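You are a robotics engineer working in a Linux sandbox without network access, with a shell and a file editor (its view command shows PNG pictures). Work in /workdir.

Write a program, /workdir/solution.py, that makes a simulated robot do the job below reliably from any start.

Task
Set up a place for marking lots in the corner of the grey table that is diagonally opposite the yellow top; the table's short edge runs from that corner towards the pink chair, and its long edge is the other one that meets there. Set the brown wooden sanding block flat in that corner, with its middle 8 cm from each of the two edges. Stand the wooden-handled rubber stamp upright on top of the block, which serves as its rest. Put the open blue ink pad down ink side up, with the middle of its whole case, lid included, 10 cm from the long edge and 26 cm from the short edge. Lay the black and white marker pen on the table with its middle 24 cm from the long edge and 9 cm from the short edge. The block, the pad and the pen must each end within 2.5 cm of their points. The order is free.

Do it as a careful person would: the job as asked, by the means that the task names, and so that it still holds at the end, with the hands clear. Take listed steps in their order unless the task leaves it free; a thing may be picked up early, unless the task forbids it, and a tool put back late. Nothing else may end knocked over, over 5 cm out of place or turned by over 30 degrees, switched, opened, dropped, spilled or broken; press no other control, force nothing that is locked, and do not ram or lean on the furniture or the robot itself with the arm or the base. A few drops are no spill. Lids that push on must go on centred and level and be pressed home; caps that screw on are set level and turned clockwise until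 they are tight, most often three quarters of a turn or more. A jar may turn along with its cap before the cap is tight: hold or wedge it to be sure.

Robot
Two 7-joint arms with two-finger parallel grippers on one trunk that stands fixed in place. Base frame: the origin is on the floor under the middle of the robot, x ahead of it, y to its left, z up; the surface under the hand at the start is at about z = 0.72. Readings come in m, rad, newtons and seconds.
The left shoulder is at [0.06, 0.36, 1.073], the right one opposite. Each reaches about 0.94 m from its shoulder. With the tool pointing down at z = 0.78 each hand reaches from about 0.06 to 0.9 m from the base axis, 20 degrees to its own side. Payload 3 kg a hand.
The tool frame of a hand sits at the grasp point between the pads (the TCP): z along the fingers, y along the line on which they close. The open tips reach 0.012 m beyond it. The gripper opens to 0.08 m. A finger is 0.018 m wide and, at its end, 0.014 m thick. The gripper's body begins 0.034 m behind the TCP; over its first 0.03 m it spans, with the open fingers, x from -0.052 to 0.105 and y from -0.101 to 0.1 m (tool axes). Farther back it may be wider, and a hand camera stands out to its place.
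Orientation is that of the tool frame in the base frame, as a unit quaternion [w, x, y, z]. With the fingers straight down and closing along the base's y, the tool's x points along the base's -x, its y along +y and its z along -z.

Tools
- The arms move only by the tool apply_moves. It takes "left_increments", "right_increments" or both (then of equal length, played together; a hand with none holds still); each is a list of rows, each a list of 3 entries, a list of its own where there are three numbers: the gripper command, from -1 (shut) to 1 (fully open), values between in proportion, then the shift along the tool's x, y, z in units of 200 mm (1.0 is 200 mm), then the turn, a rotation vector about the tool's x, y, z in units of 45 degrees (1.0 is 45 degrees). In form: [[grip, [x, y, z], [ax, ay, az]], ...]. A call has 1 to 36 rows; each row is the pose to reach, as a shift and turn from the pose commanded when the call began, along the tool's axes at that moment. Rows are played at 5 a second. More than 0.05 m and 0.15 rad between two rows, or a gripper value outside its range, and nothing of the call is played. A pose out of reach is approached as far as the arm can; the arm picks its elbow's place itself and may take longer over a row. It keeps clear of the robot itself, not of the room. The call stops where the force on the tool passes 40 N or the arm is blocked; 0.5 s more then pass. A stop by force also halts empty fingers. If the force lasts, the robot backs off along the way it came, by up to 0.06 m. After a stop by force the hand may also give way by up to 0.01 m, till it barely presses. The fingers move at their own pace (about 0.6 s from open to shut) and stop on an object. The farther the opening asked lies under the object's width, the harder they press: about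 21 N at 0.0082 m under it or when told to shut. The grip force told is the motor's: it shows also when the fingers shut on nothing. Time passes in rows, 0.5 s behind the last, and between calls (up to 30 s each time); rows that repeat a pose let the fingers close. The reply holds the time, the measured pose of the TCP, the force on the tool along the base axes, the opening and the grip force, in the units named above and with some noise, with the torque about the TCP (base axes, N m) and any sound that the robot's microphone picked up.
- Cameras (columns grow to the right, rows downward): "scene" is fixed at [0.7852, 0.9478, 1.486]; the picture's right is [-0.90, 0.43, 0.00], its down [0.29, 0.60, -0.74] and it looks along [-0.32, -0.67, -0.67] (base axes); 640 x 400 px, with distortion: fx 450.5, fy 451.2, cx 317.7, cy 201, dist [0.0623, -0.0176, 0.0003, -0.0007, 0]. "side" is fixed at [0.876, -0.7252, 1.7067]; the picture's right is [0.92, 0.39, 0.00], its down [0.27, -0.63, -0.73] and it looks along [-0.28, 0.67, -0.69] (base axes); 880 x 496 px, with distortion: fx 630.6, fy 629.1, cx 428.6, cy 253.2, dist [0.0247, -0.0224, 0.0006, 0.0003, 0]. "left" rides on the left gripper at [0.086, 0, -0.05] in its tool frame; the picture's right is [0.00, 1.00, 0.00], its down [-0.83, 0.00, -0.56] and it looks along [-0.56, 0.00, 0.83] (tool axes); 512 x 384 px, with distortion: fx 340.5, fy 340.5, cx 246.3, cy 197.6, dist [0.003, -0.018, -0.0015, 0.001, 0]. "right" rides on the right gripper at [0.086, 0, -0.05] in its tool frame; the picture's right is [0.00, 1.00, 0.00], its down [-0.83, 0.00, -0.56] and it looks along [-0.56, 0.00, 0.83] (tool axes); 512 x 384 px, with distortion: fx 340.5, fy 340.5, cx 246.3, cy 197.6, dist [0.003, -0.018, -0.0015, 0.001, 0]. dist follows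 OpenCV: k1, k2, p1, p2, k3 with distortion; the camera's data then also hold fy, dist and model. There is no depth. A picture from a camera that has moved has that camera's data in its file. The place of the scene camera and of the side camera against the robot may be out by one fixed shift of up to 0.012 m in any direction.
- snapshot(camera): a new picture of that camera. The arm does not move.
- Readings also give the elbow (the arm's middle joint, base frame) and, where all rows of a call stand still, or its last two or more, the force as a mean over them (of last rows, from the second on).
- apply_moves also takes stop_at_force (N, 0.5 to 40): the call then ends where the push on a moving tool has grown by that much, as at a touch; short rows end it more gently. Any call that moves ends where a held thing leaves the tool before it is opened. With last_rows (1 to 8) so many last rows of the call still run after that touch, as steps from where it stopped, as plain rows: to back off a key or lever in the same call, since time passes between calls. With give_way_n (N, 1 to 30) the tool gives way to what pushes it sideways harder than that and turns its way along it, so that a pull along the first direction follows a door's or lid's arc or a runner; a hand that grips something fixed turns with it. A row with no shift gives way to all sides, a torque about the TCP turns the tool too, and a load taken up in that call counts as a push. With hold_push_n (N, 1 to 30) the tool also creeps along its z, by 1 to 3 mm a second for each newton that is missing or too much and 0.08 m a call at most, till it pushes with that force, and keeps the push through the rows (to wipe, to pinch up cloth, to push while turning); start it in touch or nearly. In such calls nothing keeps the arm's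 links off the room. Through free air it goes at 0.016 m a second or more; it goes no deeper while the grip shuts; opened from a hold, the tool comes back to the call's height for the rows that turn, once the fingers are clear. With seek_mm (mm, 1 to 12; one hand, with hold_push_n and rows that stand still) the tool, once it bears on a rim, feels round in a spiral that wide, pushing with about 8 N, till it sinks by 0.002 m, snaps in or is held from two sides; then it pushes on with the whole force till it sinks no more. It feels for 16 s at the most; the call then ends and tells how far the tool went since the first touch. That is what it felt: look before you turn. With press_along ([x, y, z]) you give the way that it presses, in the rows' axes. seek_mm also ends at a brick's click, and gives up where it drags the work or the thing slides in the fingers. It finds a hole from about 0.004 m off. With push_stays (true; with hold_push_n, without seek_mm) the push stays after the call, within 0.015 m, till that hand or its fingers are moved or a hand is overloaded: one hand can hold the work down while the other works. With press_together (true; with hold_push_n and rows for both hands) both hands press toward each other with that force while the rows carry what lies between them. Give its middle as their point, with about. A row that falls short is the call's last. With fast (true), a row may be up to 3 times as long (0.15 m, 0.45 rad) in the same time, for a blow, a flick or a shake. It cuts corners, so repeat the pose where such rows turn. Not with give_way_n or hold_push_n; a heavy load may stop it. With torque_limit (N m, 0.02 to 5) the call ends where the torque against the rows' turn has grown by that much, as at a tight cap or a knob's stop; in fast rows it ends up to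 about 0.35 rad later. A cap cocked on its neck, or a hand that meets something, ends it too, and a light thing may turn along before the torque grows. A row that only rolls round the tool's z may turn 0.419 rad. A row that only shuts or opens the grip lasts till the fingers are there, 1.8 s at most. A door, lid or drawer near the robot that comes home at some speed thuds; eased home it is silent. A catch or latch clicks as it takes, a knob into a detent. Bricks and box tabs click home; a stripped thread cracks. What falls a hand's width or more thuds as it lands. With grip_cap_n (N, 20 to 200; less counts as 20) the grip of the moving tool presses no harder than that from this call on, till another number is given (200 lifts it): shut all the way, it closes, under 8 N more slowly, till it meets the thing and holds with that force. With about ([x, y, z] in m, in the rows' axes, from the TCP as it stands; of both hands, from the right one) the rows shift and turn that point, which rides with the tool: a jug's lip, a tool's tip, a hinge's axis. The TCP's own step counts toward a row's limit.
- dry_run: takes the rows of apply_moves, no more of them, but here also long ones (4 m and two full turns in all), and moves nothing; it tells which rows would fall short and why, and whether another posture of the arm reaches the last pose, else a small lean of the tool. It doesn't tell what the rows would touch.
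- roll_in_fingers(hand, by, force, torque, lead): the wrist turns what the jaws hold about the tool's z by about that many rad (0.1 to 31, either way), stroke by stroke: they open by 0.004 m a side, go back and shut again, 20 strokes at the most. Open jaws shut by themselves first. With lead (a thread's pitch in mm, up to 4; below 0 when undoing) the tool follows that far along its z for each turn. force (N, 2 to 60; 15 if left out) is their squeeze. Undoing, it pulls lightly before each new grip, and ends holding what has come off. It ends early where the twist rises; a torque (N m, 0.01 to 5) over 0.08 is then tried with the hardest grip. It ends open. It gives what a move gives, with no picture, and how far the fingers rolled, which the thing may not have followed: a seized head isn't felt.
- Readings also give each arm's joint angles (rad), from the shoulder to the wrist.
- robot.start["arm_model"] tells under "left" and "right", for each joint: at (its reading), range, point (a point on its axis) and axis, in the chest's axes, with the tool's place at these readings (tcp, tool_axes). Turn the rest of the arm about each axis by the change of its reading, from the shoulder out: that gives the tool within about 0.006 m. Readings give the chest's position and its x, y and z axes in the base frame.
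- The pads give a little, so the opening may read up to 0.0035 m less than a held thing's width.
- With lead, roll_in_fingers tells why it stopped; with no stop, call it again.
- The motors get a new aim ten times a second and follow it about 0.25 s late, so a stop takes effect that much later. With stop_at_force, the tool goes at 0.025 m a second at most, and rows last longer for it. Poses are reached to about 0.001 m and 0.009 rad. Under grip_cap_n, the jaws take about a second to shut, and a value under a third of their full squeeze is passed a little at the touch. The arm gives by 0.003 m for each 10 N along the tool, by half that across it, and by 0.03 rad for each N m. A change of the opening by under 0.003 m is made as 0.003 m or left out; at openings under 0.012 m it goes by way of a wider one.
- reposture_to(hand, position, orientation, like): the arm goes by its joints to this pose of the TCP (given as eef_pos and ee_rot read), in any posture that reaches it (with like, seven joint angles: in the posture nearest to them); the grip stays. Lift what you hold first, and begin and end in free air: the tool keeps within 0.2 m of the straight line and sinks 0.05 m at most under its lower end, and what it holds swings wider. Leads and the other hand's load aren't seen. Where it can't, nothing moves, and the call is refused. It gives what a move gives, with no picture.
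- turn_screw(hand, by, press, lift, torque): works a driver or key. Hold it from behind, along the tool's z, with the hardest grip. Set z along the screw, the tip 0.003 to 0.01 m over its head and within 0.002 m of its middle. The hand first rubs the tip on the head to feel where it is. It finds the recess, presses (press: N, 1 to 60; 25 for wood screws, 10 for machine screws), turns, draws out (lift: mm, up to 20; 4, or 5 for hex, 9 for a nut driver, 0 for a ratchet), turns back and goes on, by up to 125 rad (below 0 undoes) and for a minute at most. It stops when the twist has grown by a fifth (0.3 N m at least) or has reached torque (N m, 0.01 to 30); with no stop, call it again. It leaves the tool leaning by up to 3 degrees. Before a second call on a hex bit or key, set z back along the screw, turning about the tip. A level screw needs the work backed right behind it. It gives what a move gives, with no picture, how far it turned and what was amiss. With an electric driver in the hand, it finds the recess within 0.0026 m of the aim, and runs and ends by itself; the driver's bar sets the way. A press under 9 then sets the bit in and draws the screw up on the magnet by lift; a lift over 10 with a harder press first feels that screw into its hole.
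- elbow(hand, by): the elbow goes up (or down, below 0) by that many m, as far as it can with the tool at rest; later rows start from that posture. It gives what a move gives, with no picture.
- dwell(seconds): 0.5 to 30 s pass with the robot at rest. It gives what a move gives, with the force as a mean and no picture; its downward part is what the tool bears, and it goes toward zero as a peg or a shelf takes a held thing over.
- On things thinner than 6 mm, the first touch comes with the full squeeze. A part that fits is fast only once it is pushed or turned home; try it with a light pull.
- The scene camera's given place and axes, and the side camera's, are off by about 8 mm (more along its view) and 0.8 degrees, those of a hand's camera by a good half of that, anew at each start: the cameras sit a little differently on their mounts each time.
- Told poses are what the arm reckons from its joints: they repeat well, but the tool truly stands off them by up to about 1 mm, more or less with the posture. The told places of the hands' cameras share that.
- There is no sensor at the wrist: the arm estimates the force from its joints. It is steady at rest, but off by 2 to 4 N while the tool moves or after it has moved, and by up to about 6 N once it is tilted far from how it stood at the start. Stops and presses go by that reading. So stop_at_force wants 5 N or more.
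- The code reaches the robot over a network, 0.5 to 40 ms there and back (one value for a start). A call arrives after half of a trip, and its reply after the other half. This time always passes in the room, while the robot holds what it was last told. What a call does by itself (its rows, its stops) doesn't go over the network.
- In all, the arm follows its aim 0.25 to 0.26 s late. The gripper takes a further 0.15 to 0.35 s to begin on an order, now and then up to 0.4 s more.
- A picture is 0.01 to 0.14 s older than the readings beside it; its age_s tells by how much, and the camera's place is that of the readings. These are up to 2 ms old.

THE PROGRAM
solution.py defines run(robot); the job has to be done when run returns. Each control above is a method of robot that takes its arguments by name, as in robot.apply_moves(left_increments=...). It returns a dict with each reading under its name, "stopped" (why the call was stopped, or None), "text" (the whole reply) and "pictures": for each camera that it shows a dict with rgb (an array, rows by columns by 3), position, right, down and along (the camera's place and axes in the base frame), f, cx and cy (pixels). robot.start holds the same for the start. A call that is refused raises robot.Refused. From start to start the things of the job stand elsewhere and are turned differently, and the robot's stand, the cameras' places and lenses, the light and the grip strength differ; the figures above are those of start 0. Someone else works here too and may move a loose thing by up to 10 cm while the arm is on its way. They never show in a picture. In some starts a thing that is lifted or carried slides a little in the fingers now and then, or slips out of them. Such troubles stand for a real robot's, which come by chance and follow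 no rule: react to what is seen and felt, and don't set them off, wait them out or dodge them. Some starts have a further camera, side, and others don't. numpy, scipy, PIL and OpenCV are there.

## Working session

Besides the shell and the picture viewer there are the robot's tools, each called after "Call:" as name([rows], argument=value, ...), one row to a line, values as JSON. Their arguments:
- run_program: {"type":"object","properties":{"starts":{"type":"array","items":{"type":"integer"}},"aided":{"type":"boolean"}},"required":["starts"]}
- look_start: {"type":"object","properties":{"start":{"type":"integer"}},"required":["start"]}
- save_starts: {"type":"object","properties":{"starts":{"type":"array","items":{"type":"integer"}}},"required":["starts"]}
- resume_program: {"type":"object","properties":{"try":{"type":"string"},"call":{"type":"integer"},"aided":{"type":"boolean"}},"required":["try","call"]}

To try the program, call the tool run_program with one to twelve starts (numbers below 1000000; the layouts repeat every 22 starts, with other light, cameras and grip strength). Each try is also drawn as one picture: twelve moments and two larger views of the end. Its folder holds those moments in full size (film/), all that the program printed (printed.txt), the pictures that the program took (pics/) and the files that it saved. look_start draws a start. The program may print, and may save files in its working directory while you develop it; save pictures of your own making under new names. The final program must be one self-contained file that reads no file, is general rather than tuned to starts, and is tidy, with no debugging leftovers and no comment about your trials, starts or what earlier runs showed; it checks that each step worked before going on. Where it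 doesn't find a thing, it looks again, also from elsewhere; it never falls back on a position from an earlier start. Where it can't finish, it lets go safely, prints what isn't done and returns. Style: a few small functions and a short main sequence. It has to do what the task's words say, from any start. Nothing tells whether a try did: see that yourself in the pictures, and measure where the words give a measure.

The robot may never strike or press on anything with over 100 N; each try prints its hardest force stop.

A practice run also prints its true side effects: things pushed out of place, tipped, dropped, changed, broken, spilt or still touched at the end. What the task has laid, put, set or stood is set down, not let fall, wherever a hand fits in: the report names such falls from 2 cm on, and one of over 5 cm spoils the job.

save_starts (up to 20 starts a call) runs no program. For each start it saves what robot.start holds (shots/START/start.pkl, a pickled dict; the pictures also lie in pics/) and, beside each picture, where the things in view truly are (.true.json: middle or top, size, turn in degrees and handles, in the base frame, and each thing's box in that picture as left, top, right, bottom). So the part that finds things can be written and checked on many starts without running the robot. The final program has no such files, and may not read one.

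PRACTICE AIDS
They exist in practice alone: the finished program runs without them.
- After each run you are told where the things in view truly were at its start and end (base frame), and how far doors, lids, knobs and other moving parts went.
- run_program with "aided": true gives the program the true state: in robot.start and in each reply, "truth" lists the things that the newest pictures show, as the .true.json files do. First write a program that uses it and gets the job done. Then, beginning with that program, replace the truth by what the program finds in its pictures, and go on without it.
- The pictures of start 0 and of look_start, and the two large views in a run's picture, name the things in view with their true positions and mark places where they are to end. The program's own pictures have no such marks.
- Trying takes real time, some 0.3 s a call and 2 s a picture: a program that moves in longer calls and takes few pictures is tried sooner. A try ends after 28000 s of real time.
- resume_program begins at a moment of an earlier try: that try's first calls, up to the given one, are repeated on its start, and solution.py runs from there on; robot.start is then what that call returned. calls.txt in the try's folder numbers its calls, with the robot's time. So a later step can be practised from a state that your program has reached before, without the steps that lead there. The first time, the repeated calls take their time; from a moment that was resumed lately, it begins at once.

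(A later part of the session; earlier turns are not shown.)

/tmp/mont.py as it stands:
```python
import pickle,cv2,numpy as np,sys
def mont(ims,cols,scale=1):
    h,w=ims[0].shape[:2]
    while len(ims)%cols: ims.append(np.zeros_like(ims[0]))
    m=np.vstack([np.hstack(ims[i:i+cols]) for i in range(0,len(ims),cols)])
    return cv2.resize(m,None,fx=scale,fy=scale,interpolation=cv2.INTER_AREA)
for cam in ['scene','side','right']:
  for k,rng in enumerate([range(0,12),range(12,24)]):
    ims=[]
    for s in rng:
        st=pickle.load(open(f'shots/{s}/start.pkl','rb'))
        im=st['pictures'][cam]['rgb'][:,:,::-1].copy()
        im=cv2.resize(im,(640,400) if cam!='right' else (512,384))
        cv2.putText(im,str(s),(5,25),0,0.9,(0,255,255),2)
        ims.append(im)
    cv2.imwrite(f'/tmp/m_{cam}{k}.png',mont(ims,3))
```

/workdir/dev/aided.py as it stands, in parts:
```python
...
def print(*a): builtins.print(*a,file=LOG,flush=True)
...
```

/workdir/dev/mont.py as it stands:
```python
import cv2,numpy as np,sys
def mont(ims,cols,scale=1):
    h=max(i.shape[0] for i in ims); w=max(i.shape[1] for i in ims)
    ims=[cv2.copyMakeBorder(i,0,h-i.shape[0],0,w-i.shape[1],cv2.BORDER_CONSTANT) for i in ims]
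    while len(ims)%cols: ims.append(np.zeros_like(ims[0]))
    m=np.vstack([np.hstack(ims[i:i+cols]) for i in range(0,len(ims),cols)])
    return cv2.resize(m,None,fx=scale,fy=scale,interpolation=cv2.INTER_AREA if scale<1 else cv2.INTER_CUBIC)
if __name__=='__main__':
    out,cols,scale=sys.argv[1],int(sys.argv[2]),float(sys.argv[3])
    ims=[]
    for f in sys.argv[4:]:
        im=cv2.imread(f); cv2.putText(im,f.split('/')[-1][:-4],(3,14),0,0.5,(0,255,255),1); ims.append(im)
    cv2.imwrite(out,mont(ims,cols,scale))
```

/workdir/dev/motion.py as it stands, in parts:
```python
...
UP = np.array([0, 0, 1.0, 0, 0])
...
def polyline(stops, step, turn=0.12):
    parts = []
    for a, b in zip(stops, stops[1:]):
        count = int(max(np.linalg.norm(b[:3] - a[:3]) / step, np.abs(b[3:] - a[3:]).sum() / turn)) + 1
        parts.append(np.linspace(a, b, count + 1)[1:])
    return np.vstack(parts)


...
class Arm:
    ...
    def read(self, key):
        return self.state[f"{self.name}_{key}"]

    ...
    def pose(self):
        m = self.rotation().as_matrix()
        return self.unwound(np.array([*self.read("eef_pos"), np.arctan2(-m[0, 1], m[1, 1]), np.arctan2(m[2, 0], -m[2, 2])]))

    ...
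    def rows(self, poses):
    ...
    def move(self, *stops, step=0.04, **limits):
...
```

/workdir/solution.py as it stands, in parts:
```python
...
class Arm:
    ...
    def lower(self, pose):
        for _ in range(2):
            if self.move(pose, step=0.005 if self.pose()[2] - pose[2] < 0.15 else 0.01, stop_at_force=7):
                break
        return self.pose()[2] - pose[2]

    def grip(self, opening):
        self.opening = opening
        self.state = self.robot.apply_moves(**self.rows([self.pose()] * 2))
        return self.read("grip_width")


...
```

Call:
run_program(starts=[1,2,3,4,6,8,10,11,12], aided=true)

```text
start 1: the program ran to its end; ended at 222 s after 116 calls; force stops 0; side effects: none; picture: runs/010_start1/film.png
truly, at the start (base frame, m): sanding block middle [0.83, 0.315, 0.735], turned 170.0 degrees; work table top [0.967, 0.15, 0.72], turned 135.0 degrees; ink pad middle [0.651, 0.123, 0.728], turned 135.0 degrees; marker pen middle [0.527, -0.243, 0.729], turned 135.0 degrees; rubber stamp middle [0.732, -0.134, 0.759], turned 125.0 degrees; lot card middle [0.672, -0.297, 0.72], turned -135.0 degrees; cord lock middle [0.753, -0.357, 0.73], turned -119.0 degrees; red cord lock plunger middle [0.772, -0.333, 0.73], slid to -0.0 (shut 0.0, open 0.003); kitchen scale tare button middle [0.735, 0.015, 0.739], slid to -0.0 (shut 0.0, open 0.002); cord lock middle [0.778, -0.33, 0.73], turned -157.0 degrees; cord lock middle [0.751, -0.394, 0.73], turned -65.0 degrees; cord lock middle [0.776, -0.371, 0.73], turned -83.0 degrees; white cord lock plunger middle [0.794, -0.352, 0.73], slid to -0.0 (shut 0.0, open 0.003); red cord lock plunger middle [0.808, -0.325, 0.73], slid to -0.0 (shut 0.0, open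 0.003); cord lock middle [0.801, -0.351, 0.73], turned -176.0 degrees; cord lock middle [0.815, -0.326, 0.73], turned 176.0 degrees
truly, at the end (base frame, m): sanding block middle [0.389, -0.021, 0.735], turned 135.0 degrees; work table top [0.967, 0.15, 0.72], turned 135.0 degrees; ink pad middle [0.532, 0.092, 0.728], turned 135.0 degrees; marker pen middle [0.511, -0.13, 0.729], turned 135.0 degrees; rubber stamp middle [0.389, -0.02, 0.789], turned 134.0 degrees
truly, parts that move: red cord lock plunger slides from 0 (shut) to 3 (open) mm: -0 at the start, -0 to -0 on the way, -0 at the end; kitchen scale tare button slides from 0 (shut) to 2 (open) mm: -0 at the start, -0 to -0 on the way, -0 at the end; white cord lock plunger slides from 0 (shut) to 3 (open) mm: -0 at the start, -0 to -0 on the way, -0 at the end; green cord lock plunger slides from 0 (shut) to 3 (open) mm: -0 at the start, -0 to -0 on the way, -0 at the end
RESULT []

start 2: the program ran to its end; ended at 198 s after 102 calls; force stops 0; side effects: none; picture: runs/010_start2/film.png
truly, at the start (base frame, m): sanding block middle [0.853, 0.378, 0.735], turned 170.0 degrees; work table top [0.932, 0.115, 0.72], turned 135.0 degrees; ink pad middle [0.651, 0.175, 0.728], turned 135.0 degrees; marker pen middle [0.718, -0.182, 0.729], turned 135.0 degrees; rubber stamp middle [0.58, -0.034, 0.759], turned -48.0 degrees; lot card middle [0.636, -0.332, 0.72], turned -135.0 degrees; kitchen scale tare button middle [0.699, -0.021, 0.739], slid to -0.0 (shut 0.0, open 0.002); red cord lock plunger middle [0.736, -0.368, 0.73], slid to -0.0 (shut 0.0, open 0.003); cord lock middle [0.743, -0.365, 0.73], turned -157.0 degrees; cord lock middle [0.718, -0.392, 0.73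], turned -119.0 degrees; white cord lock plunger middle [0.714, -0.399, 0.73], slid to -0.0 (shut 0.0, open 0.003); red cord lock plunger middle [0.773, -0.361, 0.73], slid to -0.0 (shut 0.0, open 0.003); cord lock middle [0.78, -0.361, 0.73], turned 176.0 degrees; white cord lock plunger middle [0.758, -0.387, 0.73], slid to -0.0 (shut 0.0, open 0.003); cord lock middle [0.741, -0.407, 0.73], turned -83.0 degrees; cord lock middle [0.766, -0.387, 0.73], turned -176.0 degrees
truly, at the end (base frame, m): sanding block middle [0.353, -0.056, 0.735], turned 135.0 degrees; work table top [0.932, 0.115, 0.72], turned 135.0 degrees; ink pad middle [0.498, 0.057, 0.728], turned 135.0 degrees; marker pen middle [0.474, -0.16, 0.729], turned 135.0 degrees; rubber stamp middle [0.353, -0.056, 0.789], turned -47.0 degrees
truly, parts that move: kitchen scale tare button slides from 0 (shut) to 2 (open) mm: -0 at the start, -0 to -0 on the way, -0 at the end; red cord lock plunger slides from 0 (shut) to 3 (open) mm: -0 at the start, -0 to -0 on the way, -0 at the end; white cord lock plunger slides from 0 (shut) to 3 (open) mm: -0 at the start, -0 to -0 on the way, -0 at the end; green cord lock plunger slides from 0 (shut) to 3 (open) mm: -0 at the start, -0 to -0 on the way, -0 at the end
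RESULT []

start 3: the program ran to its end; ended at 220 s after 110 calls; force stops 0; side effects: none; picture: runs/010_start3/film.png
truly, at the start (base frame, m): sanding block middle [0.798, 0.349, 0.735], turned 170.0 degrees; work table top [0.932, 0.115, 0.72], turned 135.0 degrees; ink pad middle [0.593, 0.039, 0.728], turned 135.0 degrees; marker pen middle [0.719, -0.187, 0.729], turned 135.0 degrees; rubber stamp middle [0.639, -0.185, 0.759], turned -54.0 degrees; lot card middle [0.636, -0.332, 0.72], turned -135.0 degrees; kitchen scale tare button middle [0.699, -0.021, 0.739], slid to -0.0 (shut 0.0, open 0.002); red cord lock plunger middle [0.736, -0.368, 0.73], slid to -0.0 (shut 0.0, open 0.003); cord lock middle [0.718, -0.392, 0.73], turned -119.0 degrees; white cord lock plunger middle [0.714, -0.399, 0.73], slid to -0.0 (shut 0.0, open 0.003); cord lock middle [0.743, -0.365, 0.73], turned -157.0 degrees; red cord lock plunger middle [0.772, -0.361, 0.73], slid to -0.0 (shut 0.0, open 0.003); cord lock middle [0.715, -0.429, 0.73], turned -65.0 degrees; cord lock middle [0.741, -0.407, 0.73], turned -83.0 degrees; white cord lock plunger middle [0.758, -0.387, 0.73], slid to -0.0 (shut 0.0, open 0.003); cord lock middle [0.78, -0.361, 0.73], turned 176.0 degrees
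truly, at the end (base frame, m): sanding block middle [0.355, -0.057, 0.735], turned 135.0 degrees; work table top [0.932, 0.115, 0.72], turned 135.0 degrees; ink pad middle [0.498, 0.056, 0.728], turned 135.0 degrees; marker pen middle [0.476, -0.161, 0.729], turned 135.0 degrees; rubber stamp middle [0.355, -0.057, 0.789], turned -46.0 degrees
truly, parts that move: kitchen scale tare button slides from 0 (shut) to 2 (open) mm: -0 at the start, -0 to -0 on the way, -0 at the end; red cord lock plunger slides from 0 (shut) to 3 (open) mm: -0 at the start, -0 to -0 on the way, -0 at the end; white cord lock plunger slides from 0 (shut) to 3 (open) mm: -0 at the start, -0 to -0 on the way, -0 at the end; green cord lock plunger slides from 0 (shut) to 3 (open) mm: -0 at the start, -0 to -0 on the way, -0 at the end
RESULT []

start 4: the program ran to its end; ended at 225 s after 118 calls; force stops 0; side effects: none; picture: runs/010_start4/film.png
truly, at the start (base frame, m): sanding block middle [0.735, 0.264, 0.735], turned 170.0 degrees; work table top [0.932, 0.115, 0.72], turned 135.0 degrees; ink pad middle [0.573, 0.146, 0.728], turned 135.0 degrees; marker pen middle [0.682, -0.17, 0.729], turned 135.0 degrees; rubber stamp middle [0.533, -0.269, 0.759], turned -92.0 degrees; lot card middle [0.636, -0.332, 0.72], turned -135.0 degrees; red cord lock plunger middle [0.736, -0.368, 0.73], slid to -0.0 (shut 0.0, open 0.003); kitchen scale tare button middle [0.699, -0.021, 0.739], slid to -0.0 (shut 0.0, open 0.002); cord lock middle [0.743, -0.365, 0.73], turned -157.0 degrees; cord lock middle [0.718, -0.392, 0.73], turned -119.0 degrees; white cord lock plunger middle [0.714, -0.399, 0.73], slid to -0.0 (shut 0.0, open 0.003); red cord lock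 plunger middle [0.772, -0.361, 0.73], slid to -0.0 (shut 0.0, open 0.003); cord lock middle [0.78, -0.361, 0.73], turned 176.0 degrees; white cord lock plunger middle [0.758, -0.387, 0.73], slid to -0.0 (shut 0.0, open 0.003); cord lock middle [0.766, -0.387, 0.73], turned -176.0 degrees; cord lock middle [0.741, -0.407, 0.73], turned -83.0 degrees
truly, at the end (base frame, m): sanding block middle [0.343, -0.046, 0.735], turned 137.0 degrees; work table top [0.932, 0.115, 0.72], turned 135.0 degrees; ink pad middle [0.496, 0.057, 0.728], turned 135.0 degrees; marker pen middle [0.475, -0.163, 0.729], turned 135.0 degrees; rubber stamp middle [0.357, -0.054, 0.789], turned -55.0 degrees
truly, parts that move: red cord lock plunger slides from 0 (shut) to 3 (open) mm: -0 at the start, -0 to -0 on the way, -0 at the end; kitchen scale tare button slides from 0 (shut) to 2 (open) mm: -0 at the start, -0 to -0 on the way, -0 at the end; white cord lock plunger slides from 0 (shut) to 3 (open) mm: -0 at the start, -0 to -0 on the way, -0 at the end; green cord lock plunger slides from 0 (shut) to 3 (open) mm: -0 at the start, -0 to -0 on the way, -0 at the end
RESULT ['block', 'stamp']

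start 6: the program ran to its end; ended at 278 s after 142 calls; force stops 0; side effects: stamp tipped; stamp on the floor; picture: runs/010_start6/film.png
truly, at the start (base frame, m): sanding block middle [0.749, 0.271, 0.735], turned 170.0 degrees; work table top [0.896, 0.08, 0.72], turned 135.0 degrees; ink pad middle [0.653, 0.09, 0.728], turned 135.0 degrees; marker pen middle [0.672, -0.247, 0.729], turned 135.0 degrees; rubber stamp middle [0.488, -0.318, 0.759], turned 124.0 degrees; lot card middle [0.601, -0.368, 0.72], turned -135.0 degrees; red cord lock plunger middle [0.701, -0.404, 0.73], slid to -0.0 (shut 0.0, open 0.003); cord lock middle [0.708, -0.401, 0.73], turned -157.0 degrees; cord lock middle [0.682, -0.428, 0.73], turned -119.0 degrees; white cord lock plunger middle [0.679, -0.434, 0.73], slid to -0.0 (shut 0.0, open 0.003); red cord lock plunger middle [0.737, -0.396, 0.73], slid to -0.0 (shut 0.0, open 0.003); cord lock middle [0.744, -0.396, 0.73], turned 176.0 degrees; white cord lock plunger middle [0.723, -0.423, 0.73], slid to -0.0 (shut 0.0, open 0.003); cord lock middle [0.73, -0.422, 0.73], turned -176.0 degrees; cord lock middle [0.706, -0.442, 0.73], turned -83.0 degrees; green cord lock plunger middle [0.707, -0.449, 0.73], slid to -0.0 (shut 0.0, open 0.003)
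truly, at the end (base frame, m): sanding block middle [0.318, -0.092, 0.735], turned 135.0 degrees; work table top [0.896, 0.08, 0.72], turned 135.0 degrees; ink pad middle [0.461, 0.023, 0.728], turned 135.0 degrees; marker pen middle [0.438, -0.197, 0.729], turned 135.0 degrees; rubber stamp middle [0.289, -0.187, 0.016], turned 19.0 degrees
truly, parts that move: red cord lock plunger slides from 0 (shut) to 3 (open) mm: -0 at the start, -0 to -0 on the way, -0 at the end; white cord lock plunger slides from 0 (shut) to 3 (open) mm: -0 at the start, -0 to -0 on the way, -0 at the end; green cord lock plunger slides from 0 (shut) to 3 (open) mm: -0 at the start, -0 to -0 on the way, -0 at the end; kitchen scale tare button slides from 0 (shut) to 2 (open) mm: -0 at the start, -0 to -0 on the way, -0 at the end
RESULT ['stamp']

start 8: the program ran to its end; ended at 219 s after 109 calls; force stops 0; side effects: none; picture: runs/010_start8/film.png
truly, at the start (base frame, m): sanding block middle [0.909, 0.329, 0.735], turned 170.0 degrees; work table top [1.002, 0.115, 0.72], turned 135.0 degrees; ink pad middle [0.744, 0.279, 0.728], turned 135.0 degrees; marker pen middle [0.702, -0.193, 0.729], turned 135.0 degrees; rubber stamp middle [0.662, -0.017, 0.759], turned -93.0 degrees; lot card middle [0.707, -0.332, 0.72], turned -135.0 degrees; kitchen scale tare button middle [0.77, -0.021, 0.739], slid to -0.0 (shut 0.0, open 0.002); red cord lock plunger middle [0.807, -0.368, 0.73], slid to -0.0 (shut 0.0, open 0.003); cord lock middle [0.788, -0.392, 0.73], turned -119.0 degrees; cord lock middle [0.814, -0.365, 0.73], turned -157.0 degrees
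truly, at the end (base frame, m): sanding block middle [0.424, -0.056, 0.735], turned -135.0 degrees; work table top [1.002, 0.115, 0.72], turned 135.0 degrees; ink pad middle [0.567, 0.057, 0.728], turned 136.0 degrees; marker pen middle [0.546, -0.162, 0.729], turned 135.0 degrees; rubber stamp middle [0.424, -0.056, 0.789], turned -134.0 degrees
truly, parts that move: kitchen scale tare button slides from 0 (shut) to 2 (open) mm: -0 at the start, -0 to -0 on the way, -0 at the end; red cord lock plunger slides from 0 (shut) to 3 (open) mm: -0 at the start, -0 to -0 on the way, -0 at the end; white cord lock plunger slides from 0 (shut) to 3 (open) mm: -0 at the start, -0 to -0 on the way, -0 at the end
RESULT []

start 10: the program ran to its end; ended at 194 s after 103 calls; force stops 0; side effects: none; picture: runs/010_start10/film.png
truly, at the start (base frame, m): sanding block middle [0.927, 0.361, 0.735], turned 170.0 degrees; work table top [0.932, 0.115, 0.72], turned 135.0 degrees; ink pad middle [0.601, 0.166, 0.728], turned 135.0 degrees; marker pen middle [0.612, -0.07, 0.729], turned 135.0 degrees; rubber stamp middle [0.61, -0.216, 0.759], turned -42.0 degrees; lot card middle [0.636, -0.332, 0.72], turned -135.0 degrees; kitchen scale tare button middle [0.699, -0.021, 0.739], slid to -0.0 (shut 0.0, open 0.002); red cord lock plunger middle [0.736, -0.368, 0.73], slid to -0.0 (shut 0.0, open 0.003); cord lock middle [0.743, -0.365, 0.73], turned -157.0 degrees; cord lock middle [0.718, -0.392, 0.73], turned -119.0 degrees; red cord lock plunger middle [0.772, -0.361, 0.73], slid to -0.0 (shut 0.0, open 0.003); white cord lock plunger middle [0.714, -0.399, 0.73], slid to -0.0 (shut 0.0, open 0.003); cord lock middle [0.78, -0.361,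 0.73], turned 176.0 degrees; white cord lock plunger middle [0.758, -0.387, 0.73], slid to -0.0 (shut 0.0, open 0.003); cord lock middle [0.766, -0.387, 0.73], turned -176.0 degrees; cord lock middle [0.741, -0.407, 0.73], turned -83.0 degrees
truly, at the end (base frame, m): sanding block middle [0.354, -0.056, 0.735], turned -135.0 degrees; work table top [0.932, 0.115, 0.72], turned 135.0 degrees; ink pad middle [0.497, 0.057, 0.728], turned 135.0 degrees; marker pen middle [0.475, -0.161, 0.729], turned 135.0 degrees; rubber stamp middle [0.355, -0.057, 0.789], turned 47.0 degrees
truly, parts that move: kitchen scale tare button slides from 0 (shut) to 2 (open) mm: -0 at the start, -0 to -0 on the way, -0 at the end; red cord lock plunger slides from 0 (shut) to 3 (open) mm: -0 at the start, -0 to -0 on the way, -0 at the end; white cord lock plunger slides from 0 (shut) to 3 (open) mm: -0 at the start, -0 to -0 on the way, -0 at the end; green cord lock plunger slides from 0 (shut) to 3 (open) mm: -0 at the start, -0 to -0 on the way, -0 at the end
RESULT []

start 11: the program ran to its end; ended at 197 s after 102 calls; force stops 0; side effects: none; picture: runs/010_start11/film.png
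truly, at the start (base frame, m): sanding block middle [0.885, 0.225, 0.735], turned 170.0 degrees; work table top [0.967, 0.15, 0.72], turned 135.0 degrees; ink pad middle [0.608, 0.157, 0.728], turned 135.0 degrees; marker pen middle [0.707, -0.218, 0.729], turned 135.0 degrees; rubber stamp middle [0.616, -0.035, 0.759], turned -107.0 degrees; lot card middle [0.672, -0.297, 0.72], turned -135.0 degrees; kitchen scale tare button middle [0.735, 0.015, 0.739], slid to -0.0 (shut 0.0, open 0.002); cord lock middle [0.753, -0.357, 0.73], turned -119.0 degrees; red cord lock plunger middle [0.772, -0.333, 0.73], slid to -0.0 (shut 0.0, open 0.003); cord lock middle [0.778, -0.33, 0.73], turned -157.0 degrees; cord lock middle [0.751, -0.394, 0.73], turned -65.0 degrees; cord lock middle [0.776, -0.371, 0.73], turned -83.0 degrees; red cord lock plunger middle [0.808, -0.325, 0.73], slid to -0.0 (shut 0.0, open 0.003); white cord lock plunger middle [0.794, -0.352, 0.73], slid to -0.0 (shut 0.0, open 0.003); cord lock middle [0.801, -0.351, 0.73], turned -176.0 degrees; cord lock middle [0.815, -0.326, 0.73], turned 176.0 degrees
truly, at the end (base frame, m): sanding block middle [0.39, -0.023, 0.735], turned 135.0 degrees; work table top [0.967, 0.15, 0.72], turned 135.0 degrees; ink pad middle [0.532, 0.091, 0.728], turned 134.0 degrees; marker pen middle [0.51, -0.127, 0.729], turned 135.0 degrees; rubber stamp middle [0.39, -0.023, 0.789], turned -45.0 degrees
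truly, parts that move: kitchen scale tare button slides from 0 (shut) to 2 (open) mm: -0 at the start, -0 to -0 on the way, -0 at the end; red cord lock plunger slides from 0 (shut) to 3 (open) mm: -0 at the start, -0 to -0 on the way, -0 at the end; white cord lock plunger slides from 0 (shut) to 3 (open) mm: -0 at the start, -0 to -0 on the way, -0 at the end; green cord lock plunger slides from 0 (shut) to 3 (open) mm: -0 at the start, -0 to -0 on the way, -0 at the end
RESULT []

start 12: the program ran to its end; ended at 212 s after 109 calls; force stops 0; side effects: none; picture: runs/010_start12/film.png
truly, at the start (base frame, m): sanding block middle [0.916, 0.363, 0.735], turned 170.0 degrees; work table top [0.932, 0.115, 0.72], turned 135.0 degrees; ink pad middle [0.562, 0.173, 0.728], turned 135.0 degrees; marker pen middle [0.607, -0.184, 0.729], turned 135.0 degrees; rubber stamp middle [0.652, -0.136, 0.759], turned -59.0 degrees; kitchen scale tare button middle [0.699, -0.021, 0.739], slid to -0.0 (shut 0.0, open 0.002); lot card middle [0.636, -0.332, 0.72], turned -135.0 degrees; kitchen scale middle [0.799, -0.042, 0.729], turned -135.0 degrees; red cord lock plunger middle [0.736, -0.368, 0.73], slid to -0.0 (shut 0.0, open 0.003); cord lock middle [0.743, -0.365, 0.73], turned -157.0 degrees; cord lock middle [0.718, -0.392, 0.73], turned -119.0 degrees; white cord lock plunger middle [0.714, -0.399, 0.73], slid to -0.0 (shut 0.0, open 0.003); red cord lock plunger middle [0.772, -0.361, 0.73], slid to -0.0 (shut 0.0, open 0.003); cord lock middle [0.78, -0.361, 0.73], turned 176.0 degrees; white cord lock plunger middle [0.758, -0.387, 0.73], slid to -0.0 (shut 0.0, open 0.003); cord lock middle [0.741, -0.407, 0.73], turned -83.0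 degrees
truly, at the end (base frame, m): sanding block middle [0.354, -0.057, 0.735], turned 135.0 degrees; work table top [0.932, 0.115, 0.72], turned 135.0 degrees; ink pad middle [0.496, 0.058, 0.728], turned 135.0 degrees; marker pen middle [0.475, -0.161, 0.729], turned 135.0 degrees; rubber stamp middle [0.354, -0.058, 0.789], turned -46.0 degrees
truly, parts that move: kitchen scale tare button slides from 0 (shut) to 2 (open) mm: -0 at the start, -0 to -0 on the way, -0 at the end; red cord lock plunger slides from 0 (shut) to 3 (open) mm: -0 at the start, -0 to -0 on the way, -0 at the end; white cord lock plunger slides from 0 (shut) to 3 (open) mm: -0 at the start, -0 to -0 on the way, -0 at the end; green cord lock plunger slides from 0 (shut) to 3 (open) mm: -0 at the start, -0 to -0 on the way, -0 at the end
RESULT []
```

```bash
cd /workdir && for s in 1 2 3 4 6 8 10 11 12; do echo == $s; grep -v -E "^   (left|carried True|set down at -?0.00[0-3])" runs/010_start$s/log.txt | sed 's/; the commanded pose is now the measured one//' | grep -v -E "^(right|left|chest)" | cut -c1-170 | awk '{ if ($1=="plan") print $1,$2,$3,$5; else print }'; done; python3 dev/mont.py tmp/a.png 3 0.6 runs/009_start7/film/1[01]*.png runs/009_start20/film/04*.png; ls runs/009_start7/film
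```

```text
== 1
plan block left 0.37
plan stamp right 0.38
plan pad left 0.45
   stopped: left [0.5639, 0.1193, 0.7527] 0.0462 stopped in row 6 (left hand): the held thing left the tool 127.2
   carried False 0.0462 127.2
   seen after pad pad [0.651 0.123 0.72  2.356] -> [0.587 0.108 0.72  2.356] tilt 0 130.3
plan pad left 0.46
plan pen right 0.36
   stopped: right [0.5051, -0.1247, 0.7624] 0.0 stopped in row 7 (right hand): the held thing left the tool 188.5
   carried False 0.0 188.5
elbow [ 0.09 -0.35  1.4   0.44 -0.18  1.12]
== 2
plan block left 1.18
   short by 0.0042 rce: 15.5
plan stamp right 0.44
plan pad left 0.40
plan pen right 0.62
elbow [ 0.01 -0.5   1.36  0.38 -0.77  1.02]
== 3
plan block left 0.34
   seen near block block [0.798 0.349 0.72  2.967] -> [0.746 0.322 0.72  2.985] tilt 0 51.2
plan block left 0.37
plan stamp right 0.30
plan pad left 0.53
plan pen right 0.57
elbow [-0.01 -0.52  1.35  0.38 -0.77  1.02]
== 4
plan block left 0.42
   stopped: left [0.7343, 0.1537, 0.7747] 0.0 stopped in row 7 (left hand): the held thing left the tool 55.0
   carried False 0.0 55.0
   seen after block block [0.735 0.264 0.72  2.967] -> [0.733 0.197 0.72  2.932] tilt 0 58.0
plan block left 0.49
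plan stamp right 0.49
   set down at 0.0293
   seen after stamp block [ 0.354 -0.057  0.72   2.356] -> [ 0.343 -0.046  0.72   2.391] tilt 0 126.7
   seen after stamp stamp [ 0.533 -0.269  0.72  -1.606] -> [ 0.357 -0.054  0.75  -0.96 ] tilt 0 126.7
no plan for block
plan pad left 0.42
no plan for block
plan pen right 0.51
no plan for block
elbow [ 0.09 -0.34  1.4   0.44 -0.18  1.12]
== 6
plan block left 0.42
   short by 0.0052 orce: 25.1
   set down at 0.0197
   seen after block block [0.749 0.271 0.72  2.967] -> [ 0.328 -0.103  0.72   2.356] tilt 0 63.0
   short by 0.0048 _force: 25.6
plan block left 0.70
   short by 0.0044 r_force: 25.3
plan stamp right 0.66
   stopped: right [0.3669, -0.1329, 0.8295] 0.0 stopped in row 14 (right hand): the held thing left the tool 124.3
   carried False 0.0 124.3
   seen after stamp stamp [ 0.488 -0.318  0.72   2.164] -> [ 0.289 -0.187 -0.001  0.332] tilt 89 127.3
no plan for stamp
plan pad left 0.48
   seen above pad stamp [ 0.289 -0.187 -0.001  0.332] -> [ 0.289 -0.187 -0.001  0.332] tilt 89 138.4
   seen hover pad stamp [ 0.289 -0.187 -0.001  0.332] -> [ 0.289 -0.187 -0.001  0.332] tilt 89 145.1
   seen near pad stamp [ 0.289 -0.187 -0.001  0.332] -> [ 0.289 -0.187 -0.001  0.332] tilt 89 148.1
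   seen down pad stamp [ 0.289 -0.187 -0.001  0.332] -> [ 0.289 -0.187 -0.001  0.332] tilt 89 149.8
   stopped: left [0.4854, 0.0464, 0.7536] 0.0029 stopped in row 11 (left hand): the held thing left the tool 155.1
   carried False 0.0029 155.1
   seen after pad pad [0.653 0.09  0.72  2.356] -> [0.51  0.039 0.72  2.374] tilt 0 158.1
   seen after pad stamp [ 0.289 -0.187 -0.001  0.332] -> [ 0.289 -0.187 -0.001  0.332] tilt 89 158.1
no plan for stamp
plan pad left 0.53
   seen above pad stamp [ 0.289 -0.187 -0.001  0.332] -> [ 0.289 -0.187 -0.001  0.332] tilt 89 169.8
   seen hover pad stamp [ 0.289 -0.187 -0.001  0.332] -> [ 0.289 -0.187 -0.001  0.332] tilt 89 176.5
   seen near pad pad [0.51  0.039 0.72  2.374] -> [ 0.504 -0.026  0.72   2.391] tilt 0 179.4
   seen near pad stamp [ 0.289 -0.187 -0.001  0.332] -> [ 0.289 -0.187 -0.001  0.332] tilt 89 179.4
no plan for stamp
plan pad right 0.60
   seen above pad stamp [ 0.289 -0.187 -0.001  0.332] -> [ 0.289 -0.187 -0.001  0.332] tilt 89 192.4
   seen hover pad stamp [ 0.289 -0.187 -0.001  0.332] -> [ 0.289 -0.187 -0.001  0.332] tilt 89 199.2
   seen near pad stamp [ 0.289 -0.187 -0.001  0.332] -> [ 0.289 -0.187 -0.001  0.332] tilt 89 202.1
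   seen down pad stamp [ 0.289 -0.187 -0.001  0.332] -> [ 0.289 -0.187 -0.001  0.332] tilt 89 203.8
   seen after pad stamp [ 0.289 -0.187 -0.001  0.332] -> [ 0.289 -0.187 -0.001  0.332] tilt 89 213.4
no plan for stamp
plan pen right 0.57
   seen above pen stamp [ 0.289 -0.187 -0.001  0.332] -> [ 0.289 -0.187 -0.001  0.332] tilt 89 224.6
   seen hover pen stamp [ 0.289 -0.187 -0.001  0.332] -> [ 0.289 -0.187 -0.001  0.332] tilt 89 231.4
   seen near pen stamp [ 0.289 -0.187 -0.001  0.332] -> [ 0.289 -0.187 -0.001  0.332] tilt 89 234.1
   seen down pen stamp [ 0.289 -0.187 -0.001  0.332] -> [ 0.289 -0.187 -0.001  0.332] tilt 89 236.0
   seen after pen stamp [ 0.289 -0.187 -0.001  0.332] -> [ 0.289 -0.187 -0.001  0.332] tilt 89 247.3
no plan for stamp
   seen survey stamp [ 0.289 -0.187 -0.001  0.332] -> [ 0.289 -0.187 -0.001  0.332] tilt 89 257.3
   seen survey stamp [ 0.289 -0.187 -0.001  0.332] -> [ 0.289 -0.187 -0.001  0.332] tilt 89 259.1
   seen survey stamp [ 0.289 -0.187 -0.001  0.332] -> [ 0.289 -0.187 -0.001  0.332] tilt 89 260.8
   seen survey stamp [ 0.289 -0.187 -0.001  0.332] -> [ 0.289 -0.187 -0.001  0.332] tilt 89 269.8
   seen survey stamp [ 0.289 -0.187 -0.001  0.332] -> [ 0.289 -0.187 -0.001  0.332] tilt 89 271.5
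   seen survey stamp [ 0.289 -0.187 -0.001  0.332] -> [ 0.289 -0.187 -0.001  0.332] tilt 89 273.2
elbow [-0.02 -0.53  1.34  0.38 -0.77  1.02]
== 8
plan block left 2.99
   seen hover block block [0.909 0.329 0.72  2.967] -> [0.932 0.261 0.72  2.967] tilt 0 47.1
plan block left 4.23
   short by 0.0045 r_force: 27.4
plan stamp right 0.67
plan pad left 0.29
plan pen right 0.41
elbow [-0.02 -0.55  1.33  0.38 -0.77  1.02]
== 10
plan block left 3.63
   short by 0.004 rce: 22.4
plan stamp right 0.85
plan pad left 0.40
plan pen right 0.60
   short by 0.0047  0.2
elbow [ 0.09 -0.34  1.4   0.44 -0.18  1.12]
== 11
plan block left 1.86
   short by 0.0048 _gripper_force: 22.5
plan stamp right 0.81
plan pad left 0.41
plan pen right 0.38
elbow [ 0.09 -0.35  1.4   0.44 -0.18  1.12]
== 12
plan block left 2.66
   seen hover block block [0.916 0.363 0.72  2.967] -> [0.914 0.419 0.72  3.002] tilt 0 44.3
plan block left 2.73
plan stamp right 0.40
plan pad left 0.40
plan pen right 0.42
   short by 0.0053 ipper_force: 0.0
elbow [ 0.08 -0.44  1.39  0.38 -0.77  1.02]
00_0s.png
01_14s.png
02_35s.png
03_53s.png
04_66s.png
05_83s.png
06_95s.png
07_119s.png
08_134s.png
09_154s.png
10_187s.png
11_200s.png
```

```bash
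cd /workdir && awk 'NR>=58 && NR<=68' runs/010_start6/calls.txt | cut -c1-200; echo; grep -n -E " 21[0-9]\.[0-9]" runs/009_start20/calls.txt | cut -c1-260; head -3 runs/009_start20/calls.txt | cut -c1-200; grep -E "^plan (stamp|pen)" runs/010_start6/log.txt runs/009_start20/log.txt
```

```text
58 116.0 s apply_moves
59 116.0 s snapshot
60 118.8 s apply_moves
61 118.8 s snapshot
62 120.2 s apply_moves
63 121.3 s apply_moves
64 124.3 s apply_moves
65 125.8 s apply_moves
66 127.3 s apply_moves
67 127.3 s snapshot
68 133.0 s apply_moves

108:108 212.1 s apply_moves
109:109 212.1 s snapshot
110:110 214.1 s apply_moves
111:111 214.1 s snapshot
112:112 215.0 s apply_moves
113:113 216.2 s apply_moves
114:114 218.9 s apply_moves
1 3.4 s apply_moves
2 7.9 s apply_moves
3 12.0 s apply_moves
runs/010_start6/log.txt:plan stamp right cost 0.66 [0.    0.    0.052] tilt 0.0 [ 0.488 -0.318  0.772  0.07   0.   ] [ 0.318 -0.092  0.802  0.262  0.   ] lift 0.056 16
runs/010_start6/log.txt:plan pen right cost 0.57 [0.005 0.    0.014] tilt 0.0 [ 0.668 -0.243  0.734 -0.785  0.   ] [ 0.435 -0.194  0.734 -0.785  0.   ] lift 0.016 13
runs/009_start20/log.txt:plan stamp right cost 0.38 [0.    0.    0.052] tilt 0.0 [ 0.632 -0.216  0.772  0.227  0.   ] [ 0.355 -0.056  0.802 -0.262  0.   ] lift 0.056 16
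runs/009_start20/log.txt:plan stamp right cost 0.41 [0.    0.    0.052] tilt 0.0 [ 0.394 -0.071  0.77  -0.14   0.   ] [ 0.354 -0.056  0.802 -0.262  0.   ] lift 0.058 5
runs/009_start20/log.txt:plan stamp right cost 0.38 [0.    0.    0.052] tilt 0.0 [ 0.4   -0.089  0.772 -0.07   0.   ] [ 0.353 -0.054  0.802 -0.244  0.   ] lift 0.056 5
runs/009_start20/log.txt:plan pen left cost 0.49 [0.005 0.    0.014] tilt 0.0 [ 0.625  0.111  0.734 -0.785  0.   ] [ 0.471 -0.159  0.734 -0.785  0.   ] lift 0.046 20
runs/009_start20/log.txt:plan pen right cost 0.59 [0.005 0.    0.014] tilt 0.0 [ 0.599 -0.052  0.734 -0.785  0.   ] [ 0.471 -0.159  0.734 -0.785  0.   ] lift 0.016 9
```

```bash
cd /workdir && cat dev/motion.py > solution.py && cat >> solution.py <<'EOF'

ELBOWS=[]
def log(*a): pass
def run(robot):
    arm = Arm(robot, "right", -1); arm.opening = 0
    p0 = arm.pose()
    def see(tag):
        r = robot.snapshot(camera="right")
        t = [t for t in r["truth"] if t["name"] == "rubber stamp"]
        print(tag, arm.pose()[:3].round(3), arm.read("grip_width"), arm.read("gripper_force"), (t[0]["centre"], t[0]["foot_top_z"][0], t[0]["tilt"]) if t else None, arm.state["clock"], (arm.state["stopped"] or "")[-90:-45])
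    a = p0 + 0.016 * UP
    b = np.array([0.367, -0.15, a[2], 0.2, 0])
    arm.move(a, step=0.012); see("lift")
    for p in np.linspace(a, b, 6)[1:]:
        arm.move(p, step=0.025); see("low")
    for k in range(1, 6):
        arm.move(b + 0.009 * k * UP, step=0.025); see("rise")
EOF
```

```text
(no output)
```

Call:
resume_program(try="010_start6", call=62, aided=true)

```text
start 6: the program ran to its end; ended at 132 s after 22 calls; force stops 0; side effects: stamp is still touched; picture: runs/011_start6/film.png
truly, at the start (base frame, m): sanding block middle [0.749, 0.271, 0.735], turned 170.0 degrees; work table top [0.896, 0.08, 0.72], turned 135.0 degrees; ink pad middle [0.653, 0.09, 0.728], turned 135.0 degrees; marker pen middle [0.672, -0.247, 0.729], turned 135.0 degrees; rubber stamp middle [0.488, -0.318, 0.759], turned 124.0 degrees; lot card middle [0.601, -0.368, 0.72], turned -135.0 degrees; red cord lock plunger middle [0.701, -0.404, 0.73], slid to -0.0 (shut 0.0, open 0.003); cord lock middle [0.708, -0.401, 0.73], turned -157.0 degrees; cord lock middle [0.682, -0.428, 0.73], turned -119.0 degrees; white cord lock plunger middle [0.679, -0.434, 0.73], slid to -0.0 (shut 0.0, open 0.003); red cord lock plunger middle [0.737, -0.396, 0.73], slid to -0.0 (shut 0.0, open 0.003); cord lock middle [0.744, -0.396, 0.73], turned 176.0 degrees; white cord lock plunger middle [0.723, -0.423, 0.73], slid to -0.0 (shut 0.0, open 0.003); cord lock middle [0.73, -0.422, 0.73], turned -176.0 degrees; cord lock middle [0.706, -0.442, 0.73], turned -83.0 degrees; green cord lock plunger middle [0.707, -0.449, 0.73], slid to -0.0 (shut 0.0, open 0.003)
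truly, at the end (base frame, m): sanding block middle [0.317, -0.091, 0.735], turned 135.0 degrees; work table top [0.896, 0.08, 0.72], turned 135.0 degrees; ink pad middle [0.653, 0.09, 0.728], turned 135.0 degrees; marker pen middle [0.672, -0.247, 0.729], turned 135.0 degrees; rubber stamp middle [0.373, -0.153, 0.807], turned 133.0 degrees; kitchen scale tare button middle [0.664, -0.056, 0.739], slid to -0.0 (shut 0.0, open 0.002); lot card middle [0.601, -0.368, 0.72], turned -135.0 degrees; kitchen scale middle [0.764, -0.078, 0.729], turned -135.0 degrees; cord lock middle [0.682, -0.428, 0.73], turned -119.0 degrees; cord lock middle [0.708, -0.401, 0.73], turned -157.0 degrees
truly, parts that move: red cord lock plunger slides from 0 (shut) to 3 (open) mm: -0 at the start, -0 to -0 on the way, -0 at the end; white cord lock plunger slides from 0 (shut) to 3 (open) mm: -0 at the start, -0 to -0 on the way, -0 at the end; green cord lock plunger slides from 0 (shut) to 3 (open) mm: -0 at the start, -0 to -0 on the way, -0 at the end; kitchen scale tare button slides from 0 (shut) to 2 (open) mm: -0 at the start, -0 to -0 on the way, -0 at the end
lift [ 0.488 -0.318  0.788] 0.0295 33.3 ([0.488, -0.318, 0.775], 0.736, 0) 121.3 
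low [ 0.464 -0.284  0.789] 0.0295 33.0 ([0.464, -0.284, 0.776], 0.736, 1) 122.5 
low [ 0.439 -0.252  0.788] 0.0295 32.8 ([0.44, -0.252, 0.775], 0.736, 1) 123.6 
low [ 0.415 -0.217  0.788] 0.0295 33.3 ([0.415, -0.217, 0.775], 0.736, 0) 124.7 
low [ 0.392 -0.184  0.788] 0.0295 32.6 ([0.392, -0.184, 0.775], 0.736, 1) 125.8 
low [ 0.366 -0.149  0.789] 0.0295 33.2 ([0.372, -0.152, 0.763], 0.72, 9) 126.9 
rise [ 0.367 -0.15   0.796] 0.0295 32.7 ([0.373, -0.153, 0.771], 0.728, 9) 127.9 
rise [ 0.367 -0.149  0.806] 0.0295 32.3 ([0.373, -0.152, 0.78], 0.737, 9) 128.8 
rise [ 0.367 -0.15   0.816] 0.0295 33.0 ([0.373, -0.153, 0.79], 0.747, 9) 129.7 
rise [ 0.367 -0.15   0.824] 0.0295 33.0 ([0.373, -0.152, 0.798], 0.755, 9) 130.6 
rise [ 0.367 -0.15   0.833] 0.0295 32.8 ([0.373, -0.153, 0.807], 0.764, 9) 131.6
```

```bash
cd /workdir && python3 - <<'EOF'
s=open('solution.py').read()
s=s.replace('''    p0 = arm.pose()
    def see''','''    arm.opening = 0.06
    print("left", arm.lower(arm.pose() - 0.0065 * UP)); arm.grip(0)
    p0 = arm.pose()
    def see''').replace('a = p0 + 0.016 * UP','see("grip"); a = p0 + 0.016 * UP')
open('solution.py','w').write(s)
EOF
```

```text
(no output)
```

Call:
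resume_program(try="010_start6", call=60, aided=true)

```text
start 6: the program ran to its end; ended at 133 s after 25 calls; force stops 0; side effects: stamp is still touched; picture: runs/012_start6/film.png
truly, at the start (base frame, m): sanding block middle [0.749, 0.271, 0.735], turned 170.0 degrees; work table top [0.896, 0.08, 0.72], turned 135.0 degrees; ink pad middle [0.653, 0.09, 0.728], turned 135.0 degrees; marker pen middle [0.672, -0.247, 0.729], turned 135.0 degrees; rubber stamp middle [0.488, -0.318, 0.759], turned 124.0 degrees; lot card middle [0.601, -0.368, 0.72], turned -135.0 degrees; red cord lock plunger middle [0.701, -0.404, 0.73], slid to -0.0 (shut 0.0, open 0.003); cord lock middle [0.708, -0.401, 0.73], turned -157.0 degrees; cord lock middle [0.682, -0.428, 0.73], turned -119.0 degrees; white cord lock plunger middle [0.679, -0.434, 0.73], slid to -0.0 (shut 0.0, open 0.003); red cord lock plunger middle [0.737, -0.396, 0.73], slid to -0.0 (shut 0.0, open 0.003); cord lock middle [0.744, -0.396, 0.73], turned 176.0 degrees; white cord lock plunger middle [0.723, -0.423, 0.73], slid to -0.0 (shut 0.0, open 0.003); cord lock middle [0.73, -0.422, 0.73], turned -176.0 degrees; cord lock middle [0.706, -0.442, 0.73], turned -83.0 degrees; green cord lock plunger middle [0.707, -0.449, 0.73], slid to -0.0 (shut 0.0, open 0.003)
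truly, at the end (base frame, m): sanding block middle [0.312, -0.083, 0.735], turned 133.0 degrees; work table top [0.896, 0.08, 0.72], turned 135.0 degrees; ink pad middle [0.653, 0.09, 0.728], turned 135.0 degrees; marker pen middle [0.672, -0.247, 0.729], turned 135.0 degrees; rubber stamp middle [0.367, -0.151, 0.821], turned 129.0 degrees; kitchen scale tare button middle [0.664, -0.056, 0.739], slid to -0.0 (shut 0.0, open 0.002); lot card middle [0.601, -0.368, 0.72], turned -135.0 degrees; kitchen scale middle [0.764, -0.078, 0.729], turned -135.0 degrees; cord lock middle [0.682, -0.428, 0.73], turned -119.0 degrees; cord lock middle [0.708, -0.401, 0.73], turned -157.0 degrees
truly, parts that move: red cord lock plunger slides from 0 (shut) to 3 (open) mm: -0 at the start, -0 to -0 on the way, -0 at the end; white cord lock plunger slides from 0 (shut) to 3 (open) mm: -0 at the start, -0 to -0 on the way, -0 at the end; green cord lock plunger slides from 0 (shut) to 3 (open) mm: -0 at the start, -0 to -0 on the way, -0 at the end; kitchen scale tare button slides from 0 (shut) to 2 (open) mm: -0 at the start, -0 to -0 on the way, -0 at the end
left 0.00029999999999996696
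grip [ 0.488 -0.319  0.766] 0.0256 33.1 ([0.488, -0.319, 0.759], 0.72, 0) 121.3 
lift [ 0.488 -0.318  0.782] 0.0256 32.7 ([0.488, -0.319, 0.775], 0.736, 0) 122.4 
low [ 0.464 -0.285  0.782] 0.0256 32.9 ([0.464, -0.285, 0.775], 0.736, 1) 123.5 
low [ 0.44  -0.251  0.783] 0.0256 33.2 ([0.44, -0.252, 0.776], 0.737, 0) 124.7 
low [ 0.415 -0.218  0.782] 0.0256 32.7 ([0.415, -0.218, 0.775], 0.736, 0) 125.8 
low [ 0.391 -0.184  0.782] 0.0256 33.1 ([0.391, -0.184, 0.775], 0.736, 0) 126.9 
low [ 0.367 -0.15   0.783] 0.0241 32.8 ([0.367, -0.151, 0.777], 0.737, 2) 128.0 
rise [ 0.367 -0.15   0.79 ] 0.0241 32.5 ([0.367, -0.151, 0.785], 0.745, 1) 128.9 
rise [ 0.367 -0.149  0.801] 0.0241 32.8 ([0.367, -0.151, 0.795], 0.755, 2) 129.9 
rise [ 0.367 -0.15   0.809] 0.0241 33.0 ([0.367, -0.151, 0.804], 0.764, 2) 130.8 
rise [ 0.368 -0.15   0.818] 0.0241 33.0 ([0.368, -0.151, 0.813], 0.773, 1) 131.7 
rise [ 0.366 -0.15   0.826] 0.0241 32.7 ([0.367, -0.151, 0.821], 0.781, 2) 132.6
```

```bash
cd /workdir && cat dev/motion.py > solution.py && cat >> solution.py <<'EOF'

ELBOWS=[]
def log(*a): pass
def run(robot):
    arm = Arm(robot, "left", 1); arm.opening = 0
    print(robot.start["text"][:420])
    print(arm.read("joint angles"), arm.read("elbow"), arm.pose())
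    r = robot.dry_run(**arm.rows(polyline([arm.pose(), np.array([0.471,-0.159,0.76,-0.785,0])],0.025)))
    print(r["text"][:500])
    r = robot.elbow(hand="left", by=0.2); arm.state = r
    print(r["text"][:200], arm.read("joint angles"), arm.read("elbow"), arm.pose(), r["clock"])
    print(arm.move(np.array([0.471,-0.159,0.76,-0.785,0]), step=0.025), arm.state["text"][:300])
EOF
```

```text
(no output)
```

Call:
resume_program(try="009_start20", call=114)

```text
start 20: the program ran to its end; ended at 220 s after 3 calls; force stops 0; side effects: marker is still touched; picture: runs/013_start20/film.png
truly, at the start (base frame, m): sanding block middle [0.926, 0.344, 0.735], turned 170.0 degrees; work table top [0.932, 0.115, 0.72], turned 135.0 degrees; ink pad middle [0.824, 0.182, 0.728], turned 135.0 degrees; marker pen middle [0.629, 0.107, 0.729], turned 135.0 degrees; rubber stamp middle [0.632, -0.216, 0.759], turned 73.0 degrees; lot card middle [0.636, -0.332, 0.72], turned -135.0 degrees; kitchen scale tare button middle [0.699, -0.021, 0.739], slid to -0.0 (shut 0.0, open 0.002); red cord lock plunger middle [0.736, -0.368, 0.73], slid to -0.0 (shut 0.0, open 0.003); cord lock middle [0.743, -0.365, 0.73], turned -157.0 degrees; cord lock middle [0.718, -0.392, 0.73], turned -119.0 degrees; white cord lock plunger middle [0.714, -0.399, 0.73], slid to -0.0 (shut 0.0, open 0.003); red cord lock plunger middle [0.773, -0.361, 0.73], slid to -0.0 (shut 0.0, open 0.003); cord lock middle [0.78, -0.361, 0.73], turned 176.0 degrees; white cord lock plunger middle [0.758, -0.387, 0.73], slid to -0.0 (shut 0.0, open 0.003); cord lock middle [0.741, -0.407, 0.73], turned -83.0 degrees; kitchen scale middle [0.799, -0.042, 0.729], turned -135.0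 degrees
truly, at the end (base frame, m): sanding block middle [0.353, -0.054, 0.735], turned -134.0 degrees; work table top [0.932, 0.115, 0.72], turned 135.0 degrees; ink pad middle [0.496, 0.056, 0.728], turned 135.0 degrees; marker pen middle [0.593, -0.06, 0.747], turned 135.0 degrees; rubber stamp middle [0.353, -0.053, 0.789], turned 47.0 degrees; kitchen scale tare button middle [0.699, -0.021, 0.739], slid to -0.0 (shut 0.0, open 0.002); kitchen scale middle [0.799, -0.042, 0.729], turned -135.0 degrees; lot card middle [0.636, -0.332, 0.72], turned -135.0 degrees; red cord lock plunger middle [0.736, -0.368, 0.73], slid to -0.0 (shut 0.0, open 0.003); cord lock middle [0.743, -0.365, 0.73], turned -157.0 degrees; red cord lock plunger middle [0.773, -0.361, 0.73], slid to -0.0 (shut 0.0, open 0.003); cord lock middle [0.78, -0.361, 0.73], turned 176.0 degrees; cord lock middle [0.718, -0.392, 0.73], turned -119.0 degrees; white cord lock plunger middle [0.714, -0.399, 0.73], slid to -0.0 (shut 0.0, open 0.003); test drawcord middle [0.858, -0.302, 0.721]; test drawcord middle [0.879, -0.281, 0.721]
truly, parts that move: kitchen scale tare button slides from 0 (shut) to 2 (open) mm: -0 at the start, -0 to -0 on the way, -0 at the end; red cord lock plunger slides from 0 (shut) to 3 (open) mm: -0 at the start, -0 to -0 on the way, -0 at the end; white cord lock plunger slides from 0 (shut) to 3 (open) mm: -0 at the start, -0 to -0 on the way, -0 at the end; green cord lock plunger slides from 0 (shut) to 3 (open) mm: -0 at the start, -0 to -0 on the way, -0 at the end
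clock: 218.9
left_eef_pos: [0.5996, -0.0528, 0.75]
left_ee_rot: [0.002, 0.381, 0.925, 0.002]
left_wrist_force: [1.7, -0.6, -1.0]
left_torque: [0.03, 0.22, -0.09]
left_grip_width: 0.0159
left_gripper_force: 21.7
left_joint angles: [2.857, -1.723, -1.688, 1.534, -1.724, 1.452, 0.487]
left_elbow: [0.381, 0.3689, 1.0161]
left hand out of reach, approached as far as the arm can: row 11 (row 11: joint 1, 2 at its end (1 is
[2.857, -1.723, -1.688, 1.534, -1.724, 1.452, 0.487] [0.381, 0.3689, 1.0161] [ 0.5996    -0.0528     0.75      -0.7814259 -0.0021743]
left hand would fall short: row 1, 2, 3, 4, 5, 6, 7 (row 1: joint 1, 2 at its end (1 is at the shoulder); short by 0.013 m and 0.0 rad; another posture of the arm reaches the last pose)
clock: 219.7
left_eef_pos: [0.5993, -0.053, 0.7499]
left_ee_rot: [0.001, 0.381, 0.925, 0.001]
left_wrist_force: [1.5, -0.6, -0.8]
left_torque: [0.03, 0.19, -0.07]
left_grip_width: 0.0159
left_gripper_ [2.857, -1.723, -1.688, 1.536, -1.724, 1.45, 0.485] [0.381, 0.3689, 1.0161] [ 0.5993     -0.053       0.7499     -0.78143015 -0.00108715] 219.7
False clock: 220.4
left_eef_pos: [0.5892, -0.058, 0.7518]
left_ee_rot: [0.001, 0.381, 0.925, -0.001]
left_wrist_force: [1.0, -0.5, -0.4]
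left_torque: [0.08, 0.29, 0.08]
left_grip_width: 0.0159
left_gripper_force: 22.0
left_joint angles: [2.854, -1.721, -1.689, 1.56, -1.721, 1.449, 0.508]
left_elbow: [0.38
```

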